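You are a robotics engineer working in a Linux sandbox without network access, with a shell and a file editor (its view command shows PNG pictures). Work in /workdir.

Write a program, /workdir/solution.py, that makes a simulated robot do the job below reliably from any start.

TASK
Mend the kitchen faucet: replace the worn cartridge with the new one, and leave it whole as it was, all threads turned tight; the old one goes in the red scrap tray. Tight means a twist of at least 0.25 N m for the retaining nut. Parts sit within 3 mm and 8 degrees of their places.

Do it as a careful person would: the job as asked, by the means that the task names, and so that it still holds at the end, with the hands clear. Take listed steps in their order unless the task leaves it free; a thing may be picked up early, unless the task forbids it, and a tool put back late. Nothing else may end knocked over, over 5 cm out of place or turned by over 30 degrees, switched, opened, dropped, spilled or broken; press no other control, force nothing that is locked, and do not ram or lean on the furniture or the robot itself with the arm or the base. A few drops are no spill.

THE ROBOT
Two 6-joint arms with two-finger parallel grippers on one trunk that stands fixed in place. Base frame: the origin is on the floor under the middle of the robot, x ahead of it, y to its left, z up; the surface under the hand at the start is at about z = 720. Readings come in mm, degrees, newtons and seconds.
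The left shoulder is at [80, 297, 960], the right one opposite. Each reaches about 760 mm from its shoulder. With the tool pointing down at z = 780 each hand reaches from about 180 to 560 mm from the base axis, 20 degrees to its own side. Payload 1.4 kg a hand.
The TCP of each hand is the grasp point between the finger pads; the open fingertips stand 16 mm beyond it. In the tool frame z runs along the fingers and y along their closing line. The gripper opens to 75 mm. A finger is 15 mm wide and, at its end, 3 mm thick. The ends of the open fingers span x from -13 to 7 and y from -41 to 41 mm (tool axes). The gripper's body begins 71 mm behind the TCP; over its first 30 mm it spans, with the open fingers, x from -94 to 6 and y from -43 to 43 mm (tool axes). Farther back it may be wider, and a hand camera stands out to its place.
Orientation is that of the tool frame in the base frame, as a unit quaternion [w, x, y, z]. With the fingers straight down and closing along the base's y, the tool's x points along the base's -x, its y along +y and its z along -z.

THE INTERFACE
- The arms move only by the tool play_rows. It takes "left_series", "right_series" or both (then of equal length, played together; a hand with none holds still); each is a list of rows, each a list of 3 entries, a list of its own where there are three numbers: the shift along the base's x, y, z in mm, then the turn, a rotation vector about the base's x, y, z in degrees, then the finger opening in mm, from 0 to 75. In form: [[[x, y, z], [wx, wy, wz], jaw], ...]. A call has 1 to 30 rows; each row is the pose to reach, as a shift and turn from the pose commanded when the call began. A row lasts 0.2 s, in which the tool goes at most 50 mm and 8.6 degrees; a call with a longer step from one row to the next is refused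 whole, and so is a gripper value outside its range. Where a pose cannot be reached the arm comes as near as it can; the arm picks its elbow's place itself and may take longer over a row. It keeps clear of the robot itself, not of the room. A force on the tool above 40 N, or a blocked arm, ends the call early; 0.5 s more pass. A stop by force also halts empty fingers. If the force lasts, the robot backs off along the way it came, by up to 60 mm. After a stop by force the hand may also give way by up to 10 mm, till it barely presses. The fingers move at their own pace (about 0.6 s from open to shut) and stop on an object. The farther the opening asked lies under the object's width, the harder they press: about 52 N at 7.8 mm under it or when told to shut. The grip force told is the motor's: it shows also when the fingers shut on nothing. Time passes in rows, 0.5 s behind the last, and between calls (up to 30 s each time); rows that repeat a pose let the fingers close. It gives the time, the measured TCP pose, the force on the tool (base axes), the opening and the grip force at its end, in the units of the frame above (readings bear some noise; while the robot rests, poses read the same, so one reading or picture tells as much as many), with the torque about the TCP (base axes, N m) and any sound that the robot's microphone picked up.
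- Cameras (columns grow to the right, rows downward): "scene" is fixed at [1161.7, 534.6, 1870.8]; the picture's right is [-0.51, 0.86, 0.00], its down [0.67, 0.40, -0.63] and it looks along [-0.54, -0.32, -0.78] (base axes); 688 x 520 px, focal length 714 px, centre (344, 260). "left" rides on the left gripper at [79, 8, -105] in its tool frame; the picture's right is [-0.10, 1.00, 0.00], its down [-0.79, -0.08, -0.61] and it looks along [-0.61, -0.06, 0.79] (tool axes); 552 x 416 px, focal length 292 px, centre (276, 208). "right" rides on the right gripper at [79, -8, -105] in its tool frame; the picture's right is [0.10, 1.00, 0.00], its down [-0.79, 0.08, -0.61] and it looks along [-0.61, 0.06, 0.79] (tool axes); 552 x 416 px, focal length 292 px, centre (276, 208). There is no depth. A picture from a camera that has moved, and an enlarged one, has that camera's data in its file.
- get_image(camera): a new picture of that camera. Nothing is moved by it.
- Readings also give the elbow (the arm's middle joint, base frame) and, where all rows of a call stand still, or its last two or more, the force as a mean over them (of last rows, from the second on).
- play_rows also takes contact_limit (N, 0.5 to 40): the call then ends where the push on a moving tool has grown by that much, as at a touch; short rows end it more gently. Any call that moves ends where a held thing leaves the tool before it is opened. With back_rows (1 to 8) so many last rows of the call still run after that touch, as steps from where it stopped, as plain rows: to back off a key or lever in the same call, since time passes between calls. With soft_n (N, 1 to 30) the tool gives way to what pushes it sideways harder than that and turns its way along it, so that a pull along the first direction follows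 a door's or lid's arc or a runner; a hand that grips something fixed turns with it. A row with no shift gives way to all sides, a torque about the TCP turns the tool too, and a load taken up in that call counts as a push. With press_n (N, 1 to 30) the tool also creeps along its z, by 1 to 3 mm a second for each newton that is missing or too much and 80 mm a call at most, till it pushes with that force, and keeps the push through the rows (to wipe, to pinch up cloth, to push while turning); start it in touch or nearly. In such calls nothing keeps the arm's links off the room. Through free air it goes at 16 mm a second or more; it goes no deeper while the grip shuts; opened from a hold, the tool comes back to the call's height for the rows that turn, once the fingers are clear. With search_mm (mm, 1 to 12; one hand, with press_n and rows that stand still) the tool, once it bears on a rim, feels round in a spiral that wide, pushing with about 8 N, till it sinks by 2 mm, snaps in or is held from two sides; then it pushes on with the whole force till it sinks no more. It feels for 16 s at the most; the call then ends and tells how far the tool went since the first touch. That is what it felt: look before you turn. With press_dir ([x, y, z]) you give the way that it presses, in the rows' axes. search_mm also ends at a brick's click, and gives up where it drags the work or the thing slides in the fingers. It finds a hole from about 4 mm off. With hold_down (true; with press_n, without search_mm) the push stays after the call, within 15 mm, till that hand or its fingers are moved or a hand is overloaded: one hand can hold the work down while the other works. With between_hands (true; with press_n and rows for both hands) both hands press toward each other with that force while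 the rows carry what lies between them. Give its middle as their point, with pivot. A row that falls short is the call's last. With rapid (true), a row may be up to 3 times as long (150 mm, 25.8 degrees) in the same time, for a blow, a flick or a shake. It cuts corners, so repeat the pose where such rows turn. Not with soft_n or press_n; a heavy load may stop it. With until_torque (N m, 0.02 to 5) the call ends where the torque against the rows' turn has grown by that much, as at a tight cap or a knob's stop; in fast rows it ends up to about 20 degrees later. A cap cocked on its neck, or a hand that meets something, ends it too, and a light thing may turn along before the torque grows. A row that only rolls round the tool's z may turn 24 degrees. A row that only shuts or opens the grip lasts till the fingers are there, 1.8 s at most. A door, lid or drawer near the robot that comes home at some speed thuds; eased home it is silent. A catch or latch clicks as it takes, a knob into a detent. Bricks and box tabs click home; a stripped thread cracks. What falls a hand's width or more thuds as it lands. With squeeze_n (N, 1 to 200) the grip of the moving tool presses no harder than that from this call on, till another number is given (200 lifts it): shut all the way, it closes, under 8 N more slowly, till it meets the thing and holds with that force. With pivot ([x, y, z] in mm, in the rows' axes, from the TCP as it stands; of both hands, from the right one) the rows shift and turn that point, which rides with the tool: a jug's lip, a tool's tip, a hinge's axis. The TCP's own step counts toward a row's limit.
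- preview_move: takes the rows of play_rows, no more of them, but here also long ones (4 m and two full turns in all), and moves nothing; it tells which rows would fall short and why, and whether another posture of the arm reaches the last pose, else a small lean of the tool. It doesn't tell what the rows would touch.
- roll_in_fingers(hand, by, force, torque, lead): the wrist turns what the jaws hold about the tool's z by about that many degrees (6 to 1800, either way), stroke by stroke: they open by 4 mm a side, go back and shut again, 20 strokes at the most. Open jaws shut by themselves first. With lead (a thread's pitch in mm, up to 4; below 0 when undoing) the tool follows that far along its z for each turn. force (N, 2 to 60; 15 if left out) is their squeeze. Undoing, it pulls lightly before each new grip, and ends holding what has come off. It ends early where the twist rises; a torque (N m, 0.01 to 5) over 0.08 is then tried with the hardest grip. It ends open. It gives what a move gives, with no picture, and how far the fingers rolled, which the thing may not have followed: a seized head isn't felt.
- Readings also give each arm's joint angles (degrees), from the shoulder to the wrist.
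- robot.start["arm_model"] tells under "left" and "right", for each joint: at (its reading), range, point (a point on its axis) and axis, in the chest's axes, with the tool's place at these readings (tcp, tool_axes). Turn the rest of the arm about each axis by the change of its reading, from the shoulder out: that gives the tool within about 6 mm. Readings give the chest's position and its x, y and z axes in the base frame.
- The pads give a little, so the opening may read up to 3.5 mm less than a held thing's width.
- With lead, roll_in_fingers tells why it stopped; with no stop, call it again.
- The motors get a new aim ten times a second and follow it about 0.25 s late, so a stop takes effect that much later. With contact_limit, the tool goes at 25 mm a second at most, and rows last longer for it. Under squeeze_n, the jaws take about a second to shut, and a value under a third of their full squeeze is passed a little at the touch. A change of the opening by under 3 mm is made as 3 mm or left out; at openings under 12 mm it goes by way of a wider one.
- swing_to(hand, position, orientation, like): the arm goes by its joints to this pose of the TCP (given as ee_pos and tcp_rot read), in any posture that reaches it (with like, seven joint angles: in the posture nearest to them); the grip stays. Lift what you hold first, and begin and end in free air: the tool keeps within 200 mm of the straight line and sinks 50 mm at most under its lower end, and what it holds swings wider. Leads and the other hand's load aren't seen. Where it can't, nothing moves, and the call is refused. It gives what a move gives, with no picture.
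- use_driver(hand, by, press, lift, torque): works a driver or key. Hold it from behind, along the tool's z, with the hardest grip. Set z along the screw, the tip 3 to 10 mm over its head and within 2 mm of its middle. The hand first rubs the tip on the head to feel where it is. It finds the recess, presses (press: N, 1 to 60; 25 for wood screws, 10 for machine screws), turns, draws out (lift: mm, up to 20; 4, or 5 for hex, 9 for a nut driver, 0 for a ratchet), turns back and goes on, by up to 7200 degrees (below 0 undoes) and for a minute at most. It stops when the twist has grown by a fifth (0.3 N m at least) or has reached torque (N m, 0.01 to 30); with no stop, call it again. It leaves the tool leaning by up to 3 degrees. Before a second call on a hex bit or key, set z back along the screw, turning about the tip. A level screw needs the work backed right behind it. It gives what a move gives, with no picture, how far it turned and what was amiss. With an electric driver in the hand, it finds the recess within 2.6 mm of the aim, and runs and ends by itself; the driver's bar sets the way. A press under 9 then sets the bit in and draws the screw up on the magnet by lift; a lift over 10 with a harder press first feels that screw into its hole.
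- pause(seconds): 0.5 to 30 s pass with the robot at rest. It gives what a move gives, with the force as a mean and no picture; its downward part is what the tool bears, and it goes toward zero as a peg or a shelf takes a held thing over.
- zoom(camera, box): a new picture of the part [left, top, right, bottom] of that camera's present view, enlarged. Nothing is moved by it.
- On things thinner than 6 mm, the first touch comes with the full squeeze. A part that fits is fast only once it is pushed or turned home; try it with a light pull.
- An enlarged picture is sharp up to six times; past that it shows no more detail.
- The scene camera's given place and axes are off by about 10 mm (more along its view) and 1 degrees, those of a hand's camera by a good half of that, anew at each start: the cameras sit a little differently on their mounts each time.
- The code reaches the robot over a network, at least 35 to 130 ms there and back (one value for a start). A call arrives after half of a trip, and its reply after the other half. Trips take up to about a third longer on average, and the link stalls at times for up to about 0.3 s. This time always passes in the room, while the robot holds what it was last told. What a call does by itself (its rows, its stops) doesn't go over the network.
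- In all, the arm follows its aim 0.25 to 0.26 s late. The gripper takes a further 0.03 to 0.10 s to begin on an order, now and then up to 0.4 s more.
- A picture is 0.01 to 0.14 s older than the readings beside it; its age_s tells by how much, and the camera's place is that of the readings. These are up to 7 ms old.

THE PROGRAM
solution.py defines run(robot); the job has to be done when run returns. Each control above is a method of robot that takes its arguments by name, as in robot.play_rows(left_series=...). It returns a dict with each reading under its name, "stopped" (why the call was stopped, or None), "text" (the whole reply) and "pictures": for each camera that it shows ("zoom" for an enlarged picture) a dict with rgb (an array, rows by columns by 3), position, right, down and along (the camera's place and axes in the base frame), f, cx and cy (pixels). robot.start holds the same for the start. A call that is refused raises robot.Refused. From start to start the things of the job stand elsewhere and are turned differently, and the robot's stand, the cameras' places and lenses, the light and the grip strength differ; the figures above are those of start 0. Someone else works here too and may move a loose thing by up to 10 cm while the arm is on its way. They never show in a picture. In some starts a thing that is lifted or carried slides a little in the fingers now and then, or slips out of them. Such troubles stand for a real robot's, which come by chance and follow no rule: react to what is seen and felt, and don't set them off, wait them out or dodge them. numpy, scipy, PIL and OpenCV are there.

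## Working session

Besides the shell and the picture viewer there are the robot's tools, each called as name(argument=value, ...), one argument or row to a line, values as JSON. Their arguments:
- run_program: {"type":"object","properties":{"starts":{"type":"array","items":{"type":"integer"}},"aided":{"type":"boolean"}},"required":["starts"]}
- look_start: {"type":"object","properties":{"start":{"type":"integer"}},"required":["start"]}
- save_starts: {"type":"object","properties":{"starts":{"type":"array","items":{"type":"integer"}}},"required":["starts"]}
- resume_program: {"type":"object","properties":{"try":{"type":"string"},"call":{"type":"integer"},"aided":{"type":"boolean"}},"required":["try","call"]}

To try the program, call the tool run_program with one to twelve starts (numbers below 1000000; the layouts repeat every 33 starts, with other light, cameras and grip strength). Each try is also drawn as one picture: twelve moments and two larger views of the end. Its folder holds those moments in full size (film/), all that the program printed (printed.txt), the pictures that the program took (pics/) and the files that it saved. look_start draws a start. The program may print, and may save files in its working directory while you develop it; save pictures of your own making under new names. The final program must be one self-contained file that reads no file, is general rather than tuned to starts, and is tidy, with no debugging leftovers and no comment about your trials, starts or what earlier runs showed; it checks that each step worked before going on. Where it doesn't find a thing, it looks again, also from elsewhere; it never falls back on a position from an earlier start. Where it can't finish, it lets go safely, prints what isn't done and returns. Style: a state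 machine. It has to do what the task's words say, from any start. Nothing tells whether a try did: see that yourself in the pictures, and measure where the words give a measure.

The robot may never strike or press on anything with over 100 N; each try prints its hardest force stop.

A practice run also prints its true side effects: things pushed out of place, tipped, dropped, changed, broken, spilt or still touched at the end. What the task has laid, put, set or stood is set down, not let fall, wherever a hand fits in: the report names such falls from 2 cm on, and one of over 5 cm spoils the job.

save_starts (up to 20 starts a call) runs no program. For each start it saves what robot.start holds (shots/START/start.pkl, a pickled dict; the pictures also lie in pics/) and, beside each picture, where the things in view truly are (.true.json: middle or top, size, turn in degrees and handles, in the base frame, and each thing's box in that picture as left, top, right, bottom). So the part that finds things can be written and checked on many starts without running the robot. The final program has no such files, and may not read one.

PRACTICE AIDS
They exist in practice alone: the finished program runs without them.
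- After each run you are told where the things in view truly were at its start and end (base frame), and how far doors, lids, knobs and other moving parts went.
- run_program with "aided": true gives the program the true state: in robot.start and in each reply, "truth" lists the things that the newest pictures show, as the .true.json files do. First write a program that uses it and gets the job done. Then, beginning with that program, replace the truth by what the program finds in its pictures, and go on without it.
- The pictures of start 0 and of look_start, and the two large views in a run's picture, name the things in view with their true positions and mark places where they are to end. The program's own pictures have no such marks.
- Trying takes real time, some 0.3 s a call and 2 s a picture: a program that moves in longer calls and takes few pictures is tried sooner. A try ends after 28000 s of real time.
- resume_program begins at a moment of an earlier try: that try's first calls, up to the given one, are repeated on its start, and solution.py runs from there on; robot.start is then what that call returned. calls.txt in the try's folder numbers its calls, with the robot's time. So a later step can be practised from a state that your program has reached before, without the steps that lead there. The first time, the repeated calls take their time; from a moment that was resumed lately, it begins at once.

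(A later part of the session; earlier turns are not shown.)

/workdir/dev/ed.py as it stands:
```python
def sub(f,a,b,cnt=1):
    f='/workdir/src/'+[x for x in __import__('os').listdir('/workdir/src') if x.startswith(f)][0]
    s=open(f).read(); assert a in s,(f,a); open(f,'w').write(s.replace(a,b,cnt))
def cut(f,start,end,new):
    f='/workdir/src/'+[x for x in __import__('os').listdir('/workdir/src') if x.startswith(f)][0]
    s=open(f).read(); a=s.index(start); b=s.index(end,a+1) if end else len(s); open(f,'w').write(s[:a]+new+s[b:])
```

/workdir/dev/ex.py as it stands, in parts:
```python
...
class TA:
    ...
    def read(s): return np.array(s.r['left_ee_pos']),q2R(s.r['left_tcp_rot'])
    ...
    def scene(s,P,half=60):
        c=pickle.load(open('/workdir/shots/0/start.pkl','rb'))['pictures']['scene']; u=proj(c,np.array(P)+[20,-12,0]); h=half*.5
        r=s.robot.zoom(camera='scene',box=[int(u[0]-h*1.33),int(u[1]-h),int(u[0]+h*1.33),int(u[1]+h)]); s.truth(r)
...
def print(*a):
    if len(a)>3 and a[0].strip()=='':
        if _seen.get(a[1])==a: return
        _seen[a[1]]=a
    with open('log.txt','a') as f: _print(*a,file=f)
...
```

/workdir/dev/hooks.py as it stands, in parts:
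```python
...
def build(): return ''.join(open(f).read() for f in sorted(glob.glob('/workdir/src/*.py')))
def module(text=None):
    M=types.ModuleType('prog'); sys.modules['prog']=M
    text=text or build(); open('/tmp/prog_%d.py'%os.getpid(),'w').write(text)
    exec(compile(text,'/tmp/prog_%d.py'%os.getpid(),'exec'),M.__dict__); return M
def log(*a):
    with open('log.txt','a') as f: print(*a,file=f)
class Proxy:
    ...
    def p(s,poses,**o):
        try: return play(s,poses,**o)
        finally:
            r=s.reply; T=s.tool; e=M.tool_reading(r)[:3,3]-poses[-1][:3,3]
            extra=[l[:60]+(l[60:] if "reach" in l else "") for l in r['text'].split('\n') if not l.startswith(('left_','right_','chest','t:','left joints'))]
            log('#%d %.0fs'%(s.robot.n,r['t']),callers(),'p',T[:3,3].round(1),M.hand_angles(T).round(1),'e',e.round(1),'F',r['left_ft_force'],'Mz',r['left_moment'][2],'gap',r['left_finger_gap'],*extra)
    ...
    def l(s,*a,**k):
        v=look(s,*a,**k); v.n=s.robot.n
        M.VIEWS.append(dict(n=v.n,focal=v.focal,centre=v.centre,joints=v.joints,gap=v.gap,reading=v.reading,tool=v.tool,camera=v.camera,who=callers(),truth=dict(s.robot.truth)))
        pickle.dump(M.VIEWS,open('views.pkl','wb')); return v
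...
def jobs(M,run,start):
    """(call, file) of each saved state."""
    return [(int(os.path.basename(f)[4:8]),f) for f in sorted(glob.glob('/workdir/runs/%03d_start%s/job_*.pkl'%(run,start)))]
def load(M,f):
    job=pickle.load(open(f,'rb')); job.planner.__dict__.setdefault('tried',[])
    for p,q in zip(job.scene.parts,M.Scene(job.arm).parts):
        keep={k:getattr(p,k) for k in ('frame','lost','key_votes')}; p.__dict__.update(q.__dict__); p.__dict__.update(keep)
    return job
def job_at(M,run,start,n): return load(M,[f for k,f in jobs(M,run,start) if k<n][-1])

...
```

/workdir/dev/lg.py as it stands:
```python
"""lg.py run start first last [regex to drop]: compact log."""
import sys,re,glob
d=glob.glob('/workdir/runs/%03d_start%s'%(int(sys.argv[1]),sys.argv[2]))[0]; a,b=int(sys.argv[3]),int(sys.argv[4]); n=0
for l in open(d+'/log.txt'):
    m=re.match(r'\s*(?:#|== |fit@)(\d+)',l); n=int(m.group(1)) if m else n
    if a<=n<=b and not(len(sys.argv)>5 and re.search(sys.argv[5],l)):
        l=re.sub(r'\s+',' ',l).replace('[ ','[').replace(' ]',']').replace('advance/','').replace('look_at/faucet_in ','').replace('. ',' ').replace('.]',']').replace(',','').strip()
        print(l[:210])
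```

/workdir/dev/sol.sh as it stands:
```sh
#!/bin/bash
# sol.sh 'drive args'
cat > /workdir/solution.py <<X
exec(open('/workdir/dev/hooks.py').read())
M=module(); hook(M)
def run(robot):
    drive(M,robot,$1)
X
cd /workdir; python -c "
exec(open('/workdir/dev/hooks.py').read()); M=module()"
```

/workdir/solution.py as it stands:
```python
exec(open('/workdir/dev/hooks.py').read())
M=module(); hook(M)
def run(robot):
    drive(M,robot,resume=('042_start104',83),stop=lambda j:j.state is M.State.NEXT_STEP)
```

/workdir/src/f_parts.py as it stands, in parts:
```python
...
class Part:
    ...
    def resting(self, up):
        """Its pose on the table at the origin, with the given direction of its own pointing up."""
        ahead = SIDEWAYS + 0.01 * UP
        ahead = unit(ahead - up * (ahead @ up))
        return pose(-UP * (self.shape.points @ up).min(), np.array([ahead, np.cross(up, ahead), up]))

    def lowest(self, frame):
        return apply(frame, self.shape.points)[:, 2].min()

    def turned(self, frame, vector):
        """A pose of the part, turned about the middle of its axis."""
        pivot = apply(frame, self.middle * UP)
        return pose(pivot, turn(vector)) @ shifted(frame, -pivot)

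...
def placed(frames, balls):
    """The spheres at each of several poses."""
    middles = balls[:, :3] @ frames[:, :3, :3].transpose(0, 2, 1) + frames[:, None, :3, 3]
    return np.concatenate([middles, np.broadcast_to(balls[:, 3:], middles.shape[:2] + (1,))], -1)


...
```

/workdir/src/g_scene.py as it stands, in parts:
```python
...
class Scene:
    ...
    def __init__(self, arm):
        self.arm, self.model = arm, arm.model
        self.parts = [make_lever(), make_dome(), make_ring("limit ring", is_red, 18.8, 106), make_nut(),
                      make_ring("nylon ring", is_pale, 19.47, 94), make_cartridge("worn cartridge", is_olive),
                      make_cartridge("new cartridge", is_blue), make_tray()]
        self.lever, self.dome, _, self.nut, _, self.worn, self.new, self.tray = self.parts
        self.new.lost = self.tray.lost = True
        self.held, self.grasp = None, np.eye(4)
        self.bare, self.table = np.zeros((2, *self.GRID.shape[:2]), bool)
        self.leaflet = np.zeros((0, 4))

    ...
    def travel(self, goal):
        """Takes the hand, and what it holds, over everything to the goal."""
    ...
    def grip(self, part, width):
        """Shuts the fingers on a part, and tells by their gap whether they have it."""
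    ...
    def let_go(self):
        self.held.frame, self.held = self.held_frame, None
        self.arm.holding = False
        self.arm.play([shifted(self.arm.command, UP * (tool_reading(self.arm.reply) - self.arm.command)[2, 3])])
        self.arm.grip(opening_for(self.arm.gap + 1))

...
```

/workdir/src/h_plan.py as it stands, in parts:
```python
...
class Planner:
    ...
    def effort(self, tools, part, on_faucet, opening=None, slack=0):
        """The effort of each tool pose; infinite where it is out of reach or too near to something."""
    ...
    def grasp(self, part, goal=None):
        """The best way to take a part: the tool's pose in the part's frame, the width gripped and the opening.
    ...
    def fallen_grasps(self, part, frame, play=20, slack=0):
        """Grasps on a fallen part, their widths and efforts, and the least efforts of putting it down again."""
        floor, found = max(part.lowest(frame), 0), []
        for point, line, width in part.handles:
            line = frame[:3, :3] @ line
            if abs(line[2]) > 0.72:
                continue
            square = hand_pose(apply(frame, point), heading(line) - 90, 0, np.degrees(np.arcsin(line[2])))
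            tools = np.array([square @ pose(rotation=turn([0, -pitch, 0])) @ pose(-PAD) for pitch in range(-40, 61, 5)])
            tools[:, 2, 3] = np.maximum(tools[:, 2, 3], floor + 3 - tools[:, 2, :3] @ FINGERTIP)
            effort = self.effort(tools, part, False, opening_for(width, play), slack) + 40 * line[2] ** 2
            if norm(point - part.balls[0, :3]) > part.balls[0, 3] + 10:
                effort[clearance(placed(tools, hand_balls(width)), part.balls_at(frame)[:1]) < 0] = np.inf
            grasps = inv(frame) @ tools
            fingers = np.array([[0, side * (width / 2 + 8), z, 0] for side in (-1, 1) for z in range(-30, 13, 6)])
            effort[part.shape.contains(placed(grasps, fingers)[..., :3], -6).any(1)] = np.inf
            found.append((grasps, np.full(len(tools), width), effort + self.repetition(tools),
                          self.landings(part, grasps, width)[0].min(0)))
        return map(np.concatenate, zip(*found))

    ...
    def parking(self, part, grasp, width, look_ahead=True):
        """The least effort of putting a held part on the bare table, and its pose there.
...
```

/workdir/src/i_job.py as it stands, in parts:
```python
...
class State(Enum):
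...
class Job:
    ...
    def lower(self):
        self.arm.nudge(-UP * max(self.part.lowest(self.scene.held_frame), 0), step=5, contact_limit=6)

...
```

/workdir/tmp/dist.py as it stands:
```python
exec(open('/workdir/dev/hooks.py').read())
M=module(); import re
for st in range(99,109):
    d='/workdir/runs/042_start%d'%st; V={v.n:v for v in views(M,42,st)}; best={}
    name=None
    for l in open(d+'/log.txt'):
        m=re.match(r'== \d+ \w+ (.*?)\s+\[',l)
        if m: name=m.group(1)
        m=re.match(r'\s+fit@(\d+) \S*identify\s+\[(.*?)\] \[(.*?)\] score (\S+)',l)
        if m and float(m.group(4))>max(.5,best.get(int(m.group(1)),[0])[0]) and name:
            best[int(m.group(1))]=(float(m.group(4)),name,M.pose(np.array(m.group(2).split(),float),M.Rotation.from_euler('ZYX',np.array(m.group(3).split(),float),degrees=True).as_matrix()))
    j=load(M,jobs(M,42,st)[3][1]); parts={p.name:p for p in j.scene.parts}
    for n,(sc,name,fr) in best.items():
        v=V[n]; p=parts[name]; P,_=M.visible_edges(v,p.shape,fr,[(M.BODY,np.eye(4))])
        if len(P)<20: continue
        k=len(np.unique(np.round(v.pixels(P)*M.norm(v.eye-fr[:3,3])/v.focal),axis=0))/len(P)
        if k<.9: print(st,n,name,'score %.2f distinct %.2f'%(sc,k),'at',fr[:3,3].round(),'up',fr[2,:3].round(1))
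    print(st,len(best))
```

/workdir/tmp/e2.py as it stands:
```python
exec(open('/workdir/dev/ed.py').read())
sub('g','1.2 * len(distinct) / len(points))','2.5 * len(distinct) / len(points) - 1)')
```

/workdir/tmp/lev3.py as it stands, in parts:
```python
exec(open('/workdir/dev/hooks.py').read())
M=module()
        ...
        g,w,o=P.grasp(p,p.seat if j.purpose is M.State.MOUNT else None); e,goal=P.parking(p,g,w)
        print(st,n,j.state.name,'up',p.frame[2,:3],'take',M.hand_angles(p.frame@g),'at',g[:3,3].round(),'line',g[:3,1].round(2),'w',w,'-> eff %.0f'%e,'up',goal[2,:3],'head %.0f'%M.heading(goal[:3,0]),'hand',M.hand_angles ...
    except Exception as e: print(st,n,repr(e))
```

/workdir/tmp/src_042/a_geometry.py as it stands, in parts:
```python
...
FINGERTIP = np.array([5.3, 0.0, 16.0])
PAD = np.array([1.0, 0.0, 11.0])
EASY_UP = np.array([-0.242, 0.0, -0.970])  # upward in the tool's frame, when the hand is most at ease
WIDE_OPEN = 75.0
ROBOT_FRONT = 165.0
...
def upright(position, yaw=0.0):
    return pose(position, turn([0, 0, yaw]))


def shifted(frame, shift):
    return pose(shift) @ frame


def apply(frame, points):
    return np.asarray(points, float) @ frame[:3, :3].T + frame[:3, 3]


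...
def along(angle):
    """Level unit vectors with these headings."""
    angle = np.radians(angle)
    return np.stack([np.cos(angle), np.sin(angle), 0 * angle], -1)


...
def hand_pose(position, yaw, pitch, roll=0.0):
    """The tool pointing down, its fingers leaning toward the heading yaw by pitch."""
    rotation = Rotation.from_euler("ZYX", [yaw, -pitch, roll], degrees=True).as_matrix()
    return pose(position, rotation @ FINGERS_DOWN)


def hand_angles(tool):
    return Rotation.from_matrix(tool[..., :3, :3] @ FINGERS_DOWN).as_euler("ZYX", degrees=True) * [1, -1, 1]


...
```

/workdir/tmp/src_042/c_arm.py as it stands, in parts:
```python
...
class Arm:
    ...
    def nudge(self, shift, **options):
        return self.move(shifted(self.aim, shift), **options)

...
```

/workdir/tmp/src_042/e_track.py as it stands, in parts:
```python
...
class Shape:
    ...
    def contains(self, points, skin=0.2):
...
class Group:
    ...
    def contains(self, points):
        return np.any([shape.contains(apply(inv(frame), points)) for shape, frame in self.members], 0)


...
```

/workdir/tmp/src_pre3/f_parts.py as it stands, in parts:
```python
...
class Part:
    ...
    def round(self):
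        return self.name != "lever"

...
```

```bash
cd /workdir; python dev/lg.py 43 104 83 175 'group|identify|see/match|fit@.*see_held.*score 0\.[0-4]' | cut -c1-175 | grep -v "^fit.*see " | head -90
```

```text
== 83 TAKE lever [cpu 1]
#84 144s take p [-55.3 -170.5 86.7] [-36.8 39.7 4.4] e [-1.5 0.7 1.8] F [0.2 0.4 0.9] Mz -0.02 gap 55.9
#87 150s take p [-38.5 -178.4 38.2] [-36 39.7 4.8] e [-1.2 2 -0.6] F [-1.4 0.2 1.9] Mz -0.01 gap 55.9
#90 153s take/settle p [-35.4 -181.1 36.8] [-35.4 40 4.5] e [-0.4 -0.3 -0.2] F [-1.2 0.2 0.6] Mz -0.01 gap 55.9
#91 154s grip/rest p [-35.6 -180.9 36.4] [-35.2 40.1 4.5] e [-0.6 -0.1 -0.6] F [-1.5 0.5 1.7] Mz 0.01 gap 34.8
== 91 LIFT lever [cpu 4]
#92 156s lift p [-36.7 -179.6 58.4] [-35.3 39.4 4.7] e [-1.7 1.3 -5.6] F [0.7 -0.6 -2.3] Mz -0.02 gap 34.8
fit@94 lift/see_held [-30.78 -182.97 52.82] [57.6 -3.6 -179.9] score 0.71 n 187
== 94 PUT_ASIDE lever [cpu 4]
#95 169s put_aside p [-63.2 151.2 70] [85.3 -41.1 9.3] e [-0.9 2.7 -3.9] F [-0.9 -0.3 0.2] Mz 0.01 gap 34.8
fit@99 set_down/see_held [-64.22 147.73 62.26] [169.3 -6.8 -99] score 0.58 n 186
fit@99 set_down/see_held [-64.22 147.7 62.05] [169.3 -5.9 -99] score 0.64 n 187
fit@99 set_down/see_held [-63.98 147.67 62.13] [168.3 -5.6 -99] score 0.76 n 187
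fit@99 set_down/see_held [-66.01 146.92 51.77] [168.9 -6.9 -100.4] score 0.61 n 196
fit@99 set_down/see_held [-65.94 146.89 51.72] [168.9 -6.9 -100.4] score 0.61 n 196
fit@99 set_down/see_held [-74.45 143.69 39.36] [168.7 -6.7 -78.7] score 0.54 n 144
fit@99 set_down/see_held [-74.55 143.33 38.87] [168.6 -6.5 -77.6] score 0.55 n 145
#100 176s put_aside/set_down p [-62.4 149.9 39.8] [86.5 -41 10.1] e [0 1.4 -1] F [0.5 0.0 -0.9] Mz -0.01 gap 34.8
#101 179s set_down/press p [-62.7 147.8 28.5] [87.4 -42.1 11] e [-0.3 -0.6 -12.3] F [0.0 -0.2 1.3] Mz -0.02 gap 34.8
== 101 RELEASE lever [cpu 12]
#102 180s release/let_go p [-62.6 147.8 29] [87.6 -42 10.9] e [-0.2 -0.6 0.5] F [0.0 -0.7 -2.1] Mz -0.02 gap 34.8
#103 181s grip/rest p [-61.8 148 29.2] [87.3 -42 10.7] e [0.6 -0.4 0.7] F [-0.4 -1.2 -1.2] Mz 0.03 gap 55.9
#104 183s release/back_off p [-50.9 166.9 76.4] [88 -42.5 11.3] e [1.3 -1.5 -0.1] F [-0.2 -0.5 -1.2] Mz -0.03 gap 55.9
== 104 CHECK lever [cpu 12]
#105 188s find/overlook p [-109.7 147.3 210.9] [-6.4 -0.4 0.1] e [1.3 -0.8 1.5] F [1.1 0.2 -0.1] Mz -0.02 gap 55.9
#108 190s spotted/overlook p [-135.9 144.2 224.4] [-8.4 -0.3 0.1] e [0.9 -0.1 -0] F [0.2 0.5 -0.6] Mz 0.03 gap 55.9
== 114 TAKE lever [cpu 24]
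#115 211s take p [-74.4 124.5 80.5] [-99.6 -24.8 3.2] e [0.3 -1.2 0.6] F [0.1 -0.2 0.9] Mz 0.04 gap 55.9
#118 216s take p [-72.3 142.6 43.4] [-101.2 -28.4 2.4] e [-1.7 6.5 14.2] F [-0.3 1.1 -0.3] Mz -0.01 gap 55.9 stopped in row 8 (left hand): the force on the tool changed
!! TROUBLE Trouble('the fingers met something on their way to the lever')
== 118 RECOVER lever [cpu 26]
#119 217s grip/rest p [-72.2 142.2 43.3] [-101.1 -28.3 2.4] e [0.1 -0.4 0] F [-1.1 0.0 -0.2] Mz -0.01 gap 55.9
#120 219s recover/back_off p [-77.6 126.6 94.3] [-101 -27.6 2.8] e [-0.1 -1.6 -2.1] F [-0.7 0.4 -0.9] Mz 0.01 gap 55.9
== 120 CHECK lever [cpu 26]
== 122 TAKE lever [cpu 27]
#123 228s take p [-75.9 134.8 78.3] [-99.4 -23.7 3.9] e [0.9 -3.4 -1.8] F [-0.1 -0.5 -0.1] Mz -0.02 gap 55.9
#126 233s take p [-69.9 153.5 39.6] [-100.5 -26.5 2.5] e [-1.3 2.9 9.7] F [0.5 0.3 0.8] Mz -0.01 gap 55.9 stopped in row 8 (left hand): the force on the tool changed
!! TROUBLE Trouble('the fingers met something on their way to the lever')
== 126 RECOVER lever [cpu 33]
#127 234s grip/rest p [-69.5 152.6 39.1] [-100.5 -26.1 2.5] e [0.5 -1 -0.4] F [0.1 0.5 -0.1] Mz -0.01 gap 55.9
#128 236s recover/back_off p [-74.4 139.4 92.5] [-100.5 -25.9 2.9] e [0.6 -0.6 -0.6] F [0.0 0.3 -0.3] Mz -0.01 gap 55.9
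== 128 CHECK lever [cpu 33]
== 130 TAKE lever [cpu 34]
#131 249s take p [-112.1 145.4 85.9] [-1 5.9 -0.9] e [0.2 -2.2 1] F [0.5 0.1 -0.6] Mz -0.05 gap 27.7
#134 254s take p [-107.4 147.5 31.4] [-0.6 5.8 -0.9] e [1.6 -0.9 0.9] F [0.1 -0.8 0.1] Mz 0.01 gap 27.7
#137 258s take/settle p [-110.4 147.3 28.2] [-0.7 5.8 -0.9] e [1.1 -0.9 0.2] F [-0.1 -0.3 0.1] Mz 0.0 gap 27.7
#138 259s take/settle p [-110.7 148 27.7] [-0.9 5.4 -0.9] e [0.8 -0.2 -0.3] F [-0.4 -0.4 0.6] Mz 0.01 gap 27.7
#139 260s grip/rest p [-110.6 147.3 28.2] [-0.8 5.2 -1.3] e [0.9 -0.9 0.2] F [-1.4 0.0 0.0] Mz 0.02 gap 8.4
== 139 LIFT lever [cpu 42]
#140 262s lift p [-111.8 148.3 54.8] [-0.6 4.7 -1.3] e [-0.3 0.1 -2.4] F [-0.9 0.6 -1.6] Mz 0.04 gap 8.4
fit@142 lift/see_held [-70.32 162.22 46.33] [169.5 2.6 -89.9] score 0.71 n 54
== 142 PUT_ASIDE lever [cpu 42]
#143 268s put_aside p [68 134.1 64] [-3 14.5 -57.9] e [-0.2 1.7 -3.9] F [-0.9 -0.6 -0.7] Mz 0.02 gap 8.4
fit@147 set_down/see_held [112.59 129.47 56.44] [168.7 20.7 -34.8] score 0.60 n 49
fit@147 set_down/see_held [114.02 146.36 65.99] [-171.8 30 -31.1] score 0.60 n 44
fit@147 set_down/see_held [114.26 145.64 65.33] [-172.2 29.6 -31.3] score 0.58 n 46
fit@147 set_down/see_held [87.06 160.19 70.86] [-126.8 44.1 -8.1] score 0.57 n 59
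fit@147 set_down/see_held [87.16 160.16 70.81] [-126.9 44 -8.4] score 0.56 n 59
fit@147 set_down/see_held [90.88 155.27 69.24] [-126.5 44.2 -7.7] score 0.58 n 58
fit@147 set_down/see_held [91.28 154.63 70.43] [-126.7 44.8 -6.8] score 0.60 n 59
!! TROUBLE Trouble('a place is out of reach')
== 147 RECOVER lever [cpu 48]
== 147 LIFT lever [cpu 48]
#148 276s lift p [67.8 133.9 63.8] [-2.9 14.4 -57.9] e [-0.4 0.9 -3.1] F [-0.3 -0.3 -1.0] Mz 0.03 gap 8.4
fit@150 lift/see_held [86.49 160.79 68.35] [-126.8 43.8 -8.8] score 0.63 n 54
fit@150 lift/see_held [81.55 158.14 65.28] [-116.3 44.1 -2.7] score 0.58 n 58
fit@150 lift/see_held [81.38 157.22 65.55] [-117.6 43.7 -3.8] score 0.57 n 58
== 150 PUT_ASIDE lever [cpu 51]
#151 284s put_aside p [-134.4 104.4 72.3] [-5.9 10.3 -67.5] e [-1.2 1.3 -2.1] F [-0.1 -0.7 -1.5] Mz -0.04 gap 8.4
fit@155 set_down/see_held [-113.51 129.49 72.85] [-130.3 33.7 -6.6] score 0.60 n 59
fit@155 set_down/see_held [-104.87 129.08 70.78] [-139.3 32.1 -8.8] score 0.64 n 57
fit@155 set_down/see_held [-104.43 128.75 70.78] [-139.6 32.1 -8.6] score 0.67 n 56
fit@155 set_down/see_held [-102.21 115.82 67.41] [-161.9 29.2 -17.5] score 0.55 n 61
fit@155 set_down/see_held [-102.6 115.99 67.34] [-161.4 29.2 -17.3] score 0.56 n 61
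#156 291s put_aside/set_down p [-133.1 103.6 37.6] [-5.6 10 -67.2] e [-0.3 -0.1 -1.8] F [0.0 0.4 -0.3] Mz -0.04 gap 8.4
#157 294s set_down/press p [-133.5 102.3 21.8] [-4.8 8.5 -68.2] e [-0.9 -1.4 -17.6] F [-1.0 0.0 1.7] Mz -0.07 gap 8.4
== 157 RELEASE lever [cpu 54]
#158 295s release/let_go p [-133.4 102.8 22.2] [-4.8 8.8 -68] e [-0.7 -0.9 0.4] F [0.7 0.4 -1.4] Mz 0.0 gap 8.4
#159 296s grip/rest p [-133.3 101.6 24.8] [-4.6 8.5 -68.6] e [-0.6 -2 3] F [-0.2 1.2 1.0] Mz -0.02 gap 29.3
#160 298s release/back_off p [-125.1 139.1 38.8] [-4.7 9.7 -68.3] e [2.5 -2.4 0.9] F [-0.5 -0.6 0.8] Mz 0.02 gap 29.5
== 160 CHECK lever [cpu 54]
#161 302s find/overlook p [-159.3 134.8 208.6] [-11.8 0.5 -0.6] e [0.8 -1.9 -0.6] F [0.0 0.0 -0.3] Mz -0.03 gap 29.5
#164 305s spotted/overlook p [-161.3 111.1 225.7] [-17.8 0.5 -0.3] e [-0.1 -1.8 1.4] F [-0.4 0.2 0.1] Mz -0.02 gap 29.5
== 170 NEXT_STEP lever [cpu 66]
```

View /workdir/runs/043_start104/film.png

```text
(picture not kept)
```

```bash
cd /workdir; cat > tmp/e3.py <<'E'
exec(open('/workdir/dev/ed.py').read())
sub('h','''            fingers = np.array([[0, side * (width / 2 + 8), z, 0] for side in (-1, 1) for z in range(-30, 13, 6)])
            effort[part.shape.contains(placed(grasps, fingers)[..., :3], -6).any(1)] = np.inf
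''','''            fingers = np.concatenate([FINGER_FACE + [0, side * (width / 2 + 8), 0, 0] for side in (-1, 1)])
            effort[part.shape.contains(placed(grasps, fingers)[..., :3], -3).any(1)] = np.inf
''')
sub('a','''PAD = np.array([1.0, 0.0, 11.0])
''','''PAD = np.array([1.0, 0.0, 11.0])
FINGER_FACE = np.array([[x, 0, 16 - back, 0] for back in range(0, 41, 5) for x in np.linspace(5, -5 - 0.8 * back, 5)])
''')
E
python tmp/e3.py; cat > tmp/lev4.py <<'E'
exec(open('/workdir/dev/hooks.py').read())
M=module(); O=module(''.join(open(f).read() for f in sorted(glob.glob('/workdir/tmp/src_042/*.py'))))
cases=[(43,104,115),(43,104,84),(42,108,115),(42,106,820),(42,102,123),(42,102,90)]
for run,st in [(42,s) for s in range(99,109)]:
    sys.modules['prog']=M; k=0
    for n,f in jobs(M,run,st):
        j=pickle.load(open(f,'rb'))
        if j.state.name=='TAKE' and j.part.fallen and j.part.name!='lever' and k<3: cases.append((run,st,n+1)); k+=1
for run,st,n in cases:
  for X in (O,M):
    sys.modules['prog']=X
    j=job_at(X,run,st,n); P=j.planner; p=j.part; P.tried=[]
    t=time.time()
    try:
        g,w,o=P.grasp(p,p.seat if j.purpose is X.State.MOUNT else None); e,goal=P.parking(p,g,w)
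        print(st,n,'new' if X is M else 'old',p.name,'up',p.frame[2,:3].round(1),'take',X.hand_angles(p.frame@g).round(),'at',g[:3,3].round(),'line',g[:3,1].round(1),'w',w,'-> eff %.0f'%e,'up',goal[2,:3],'hand',X.hand_angles(goal@g).round(),'%.0fs'%(time.time()-t))
    except Exception as e: print(st,n,p.name,repr(e))
E
python tmp/lev4.py
```

```text
Still running in the background as job /tmp/bash_jobs.1000/53e62a7d51a4 (pid 12642).
```

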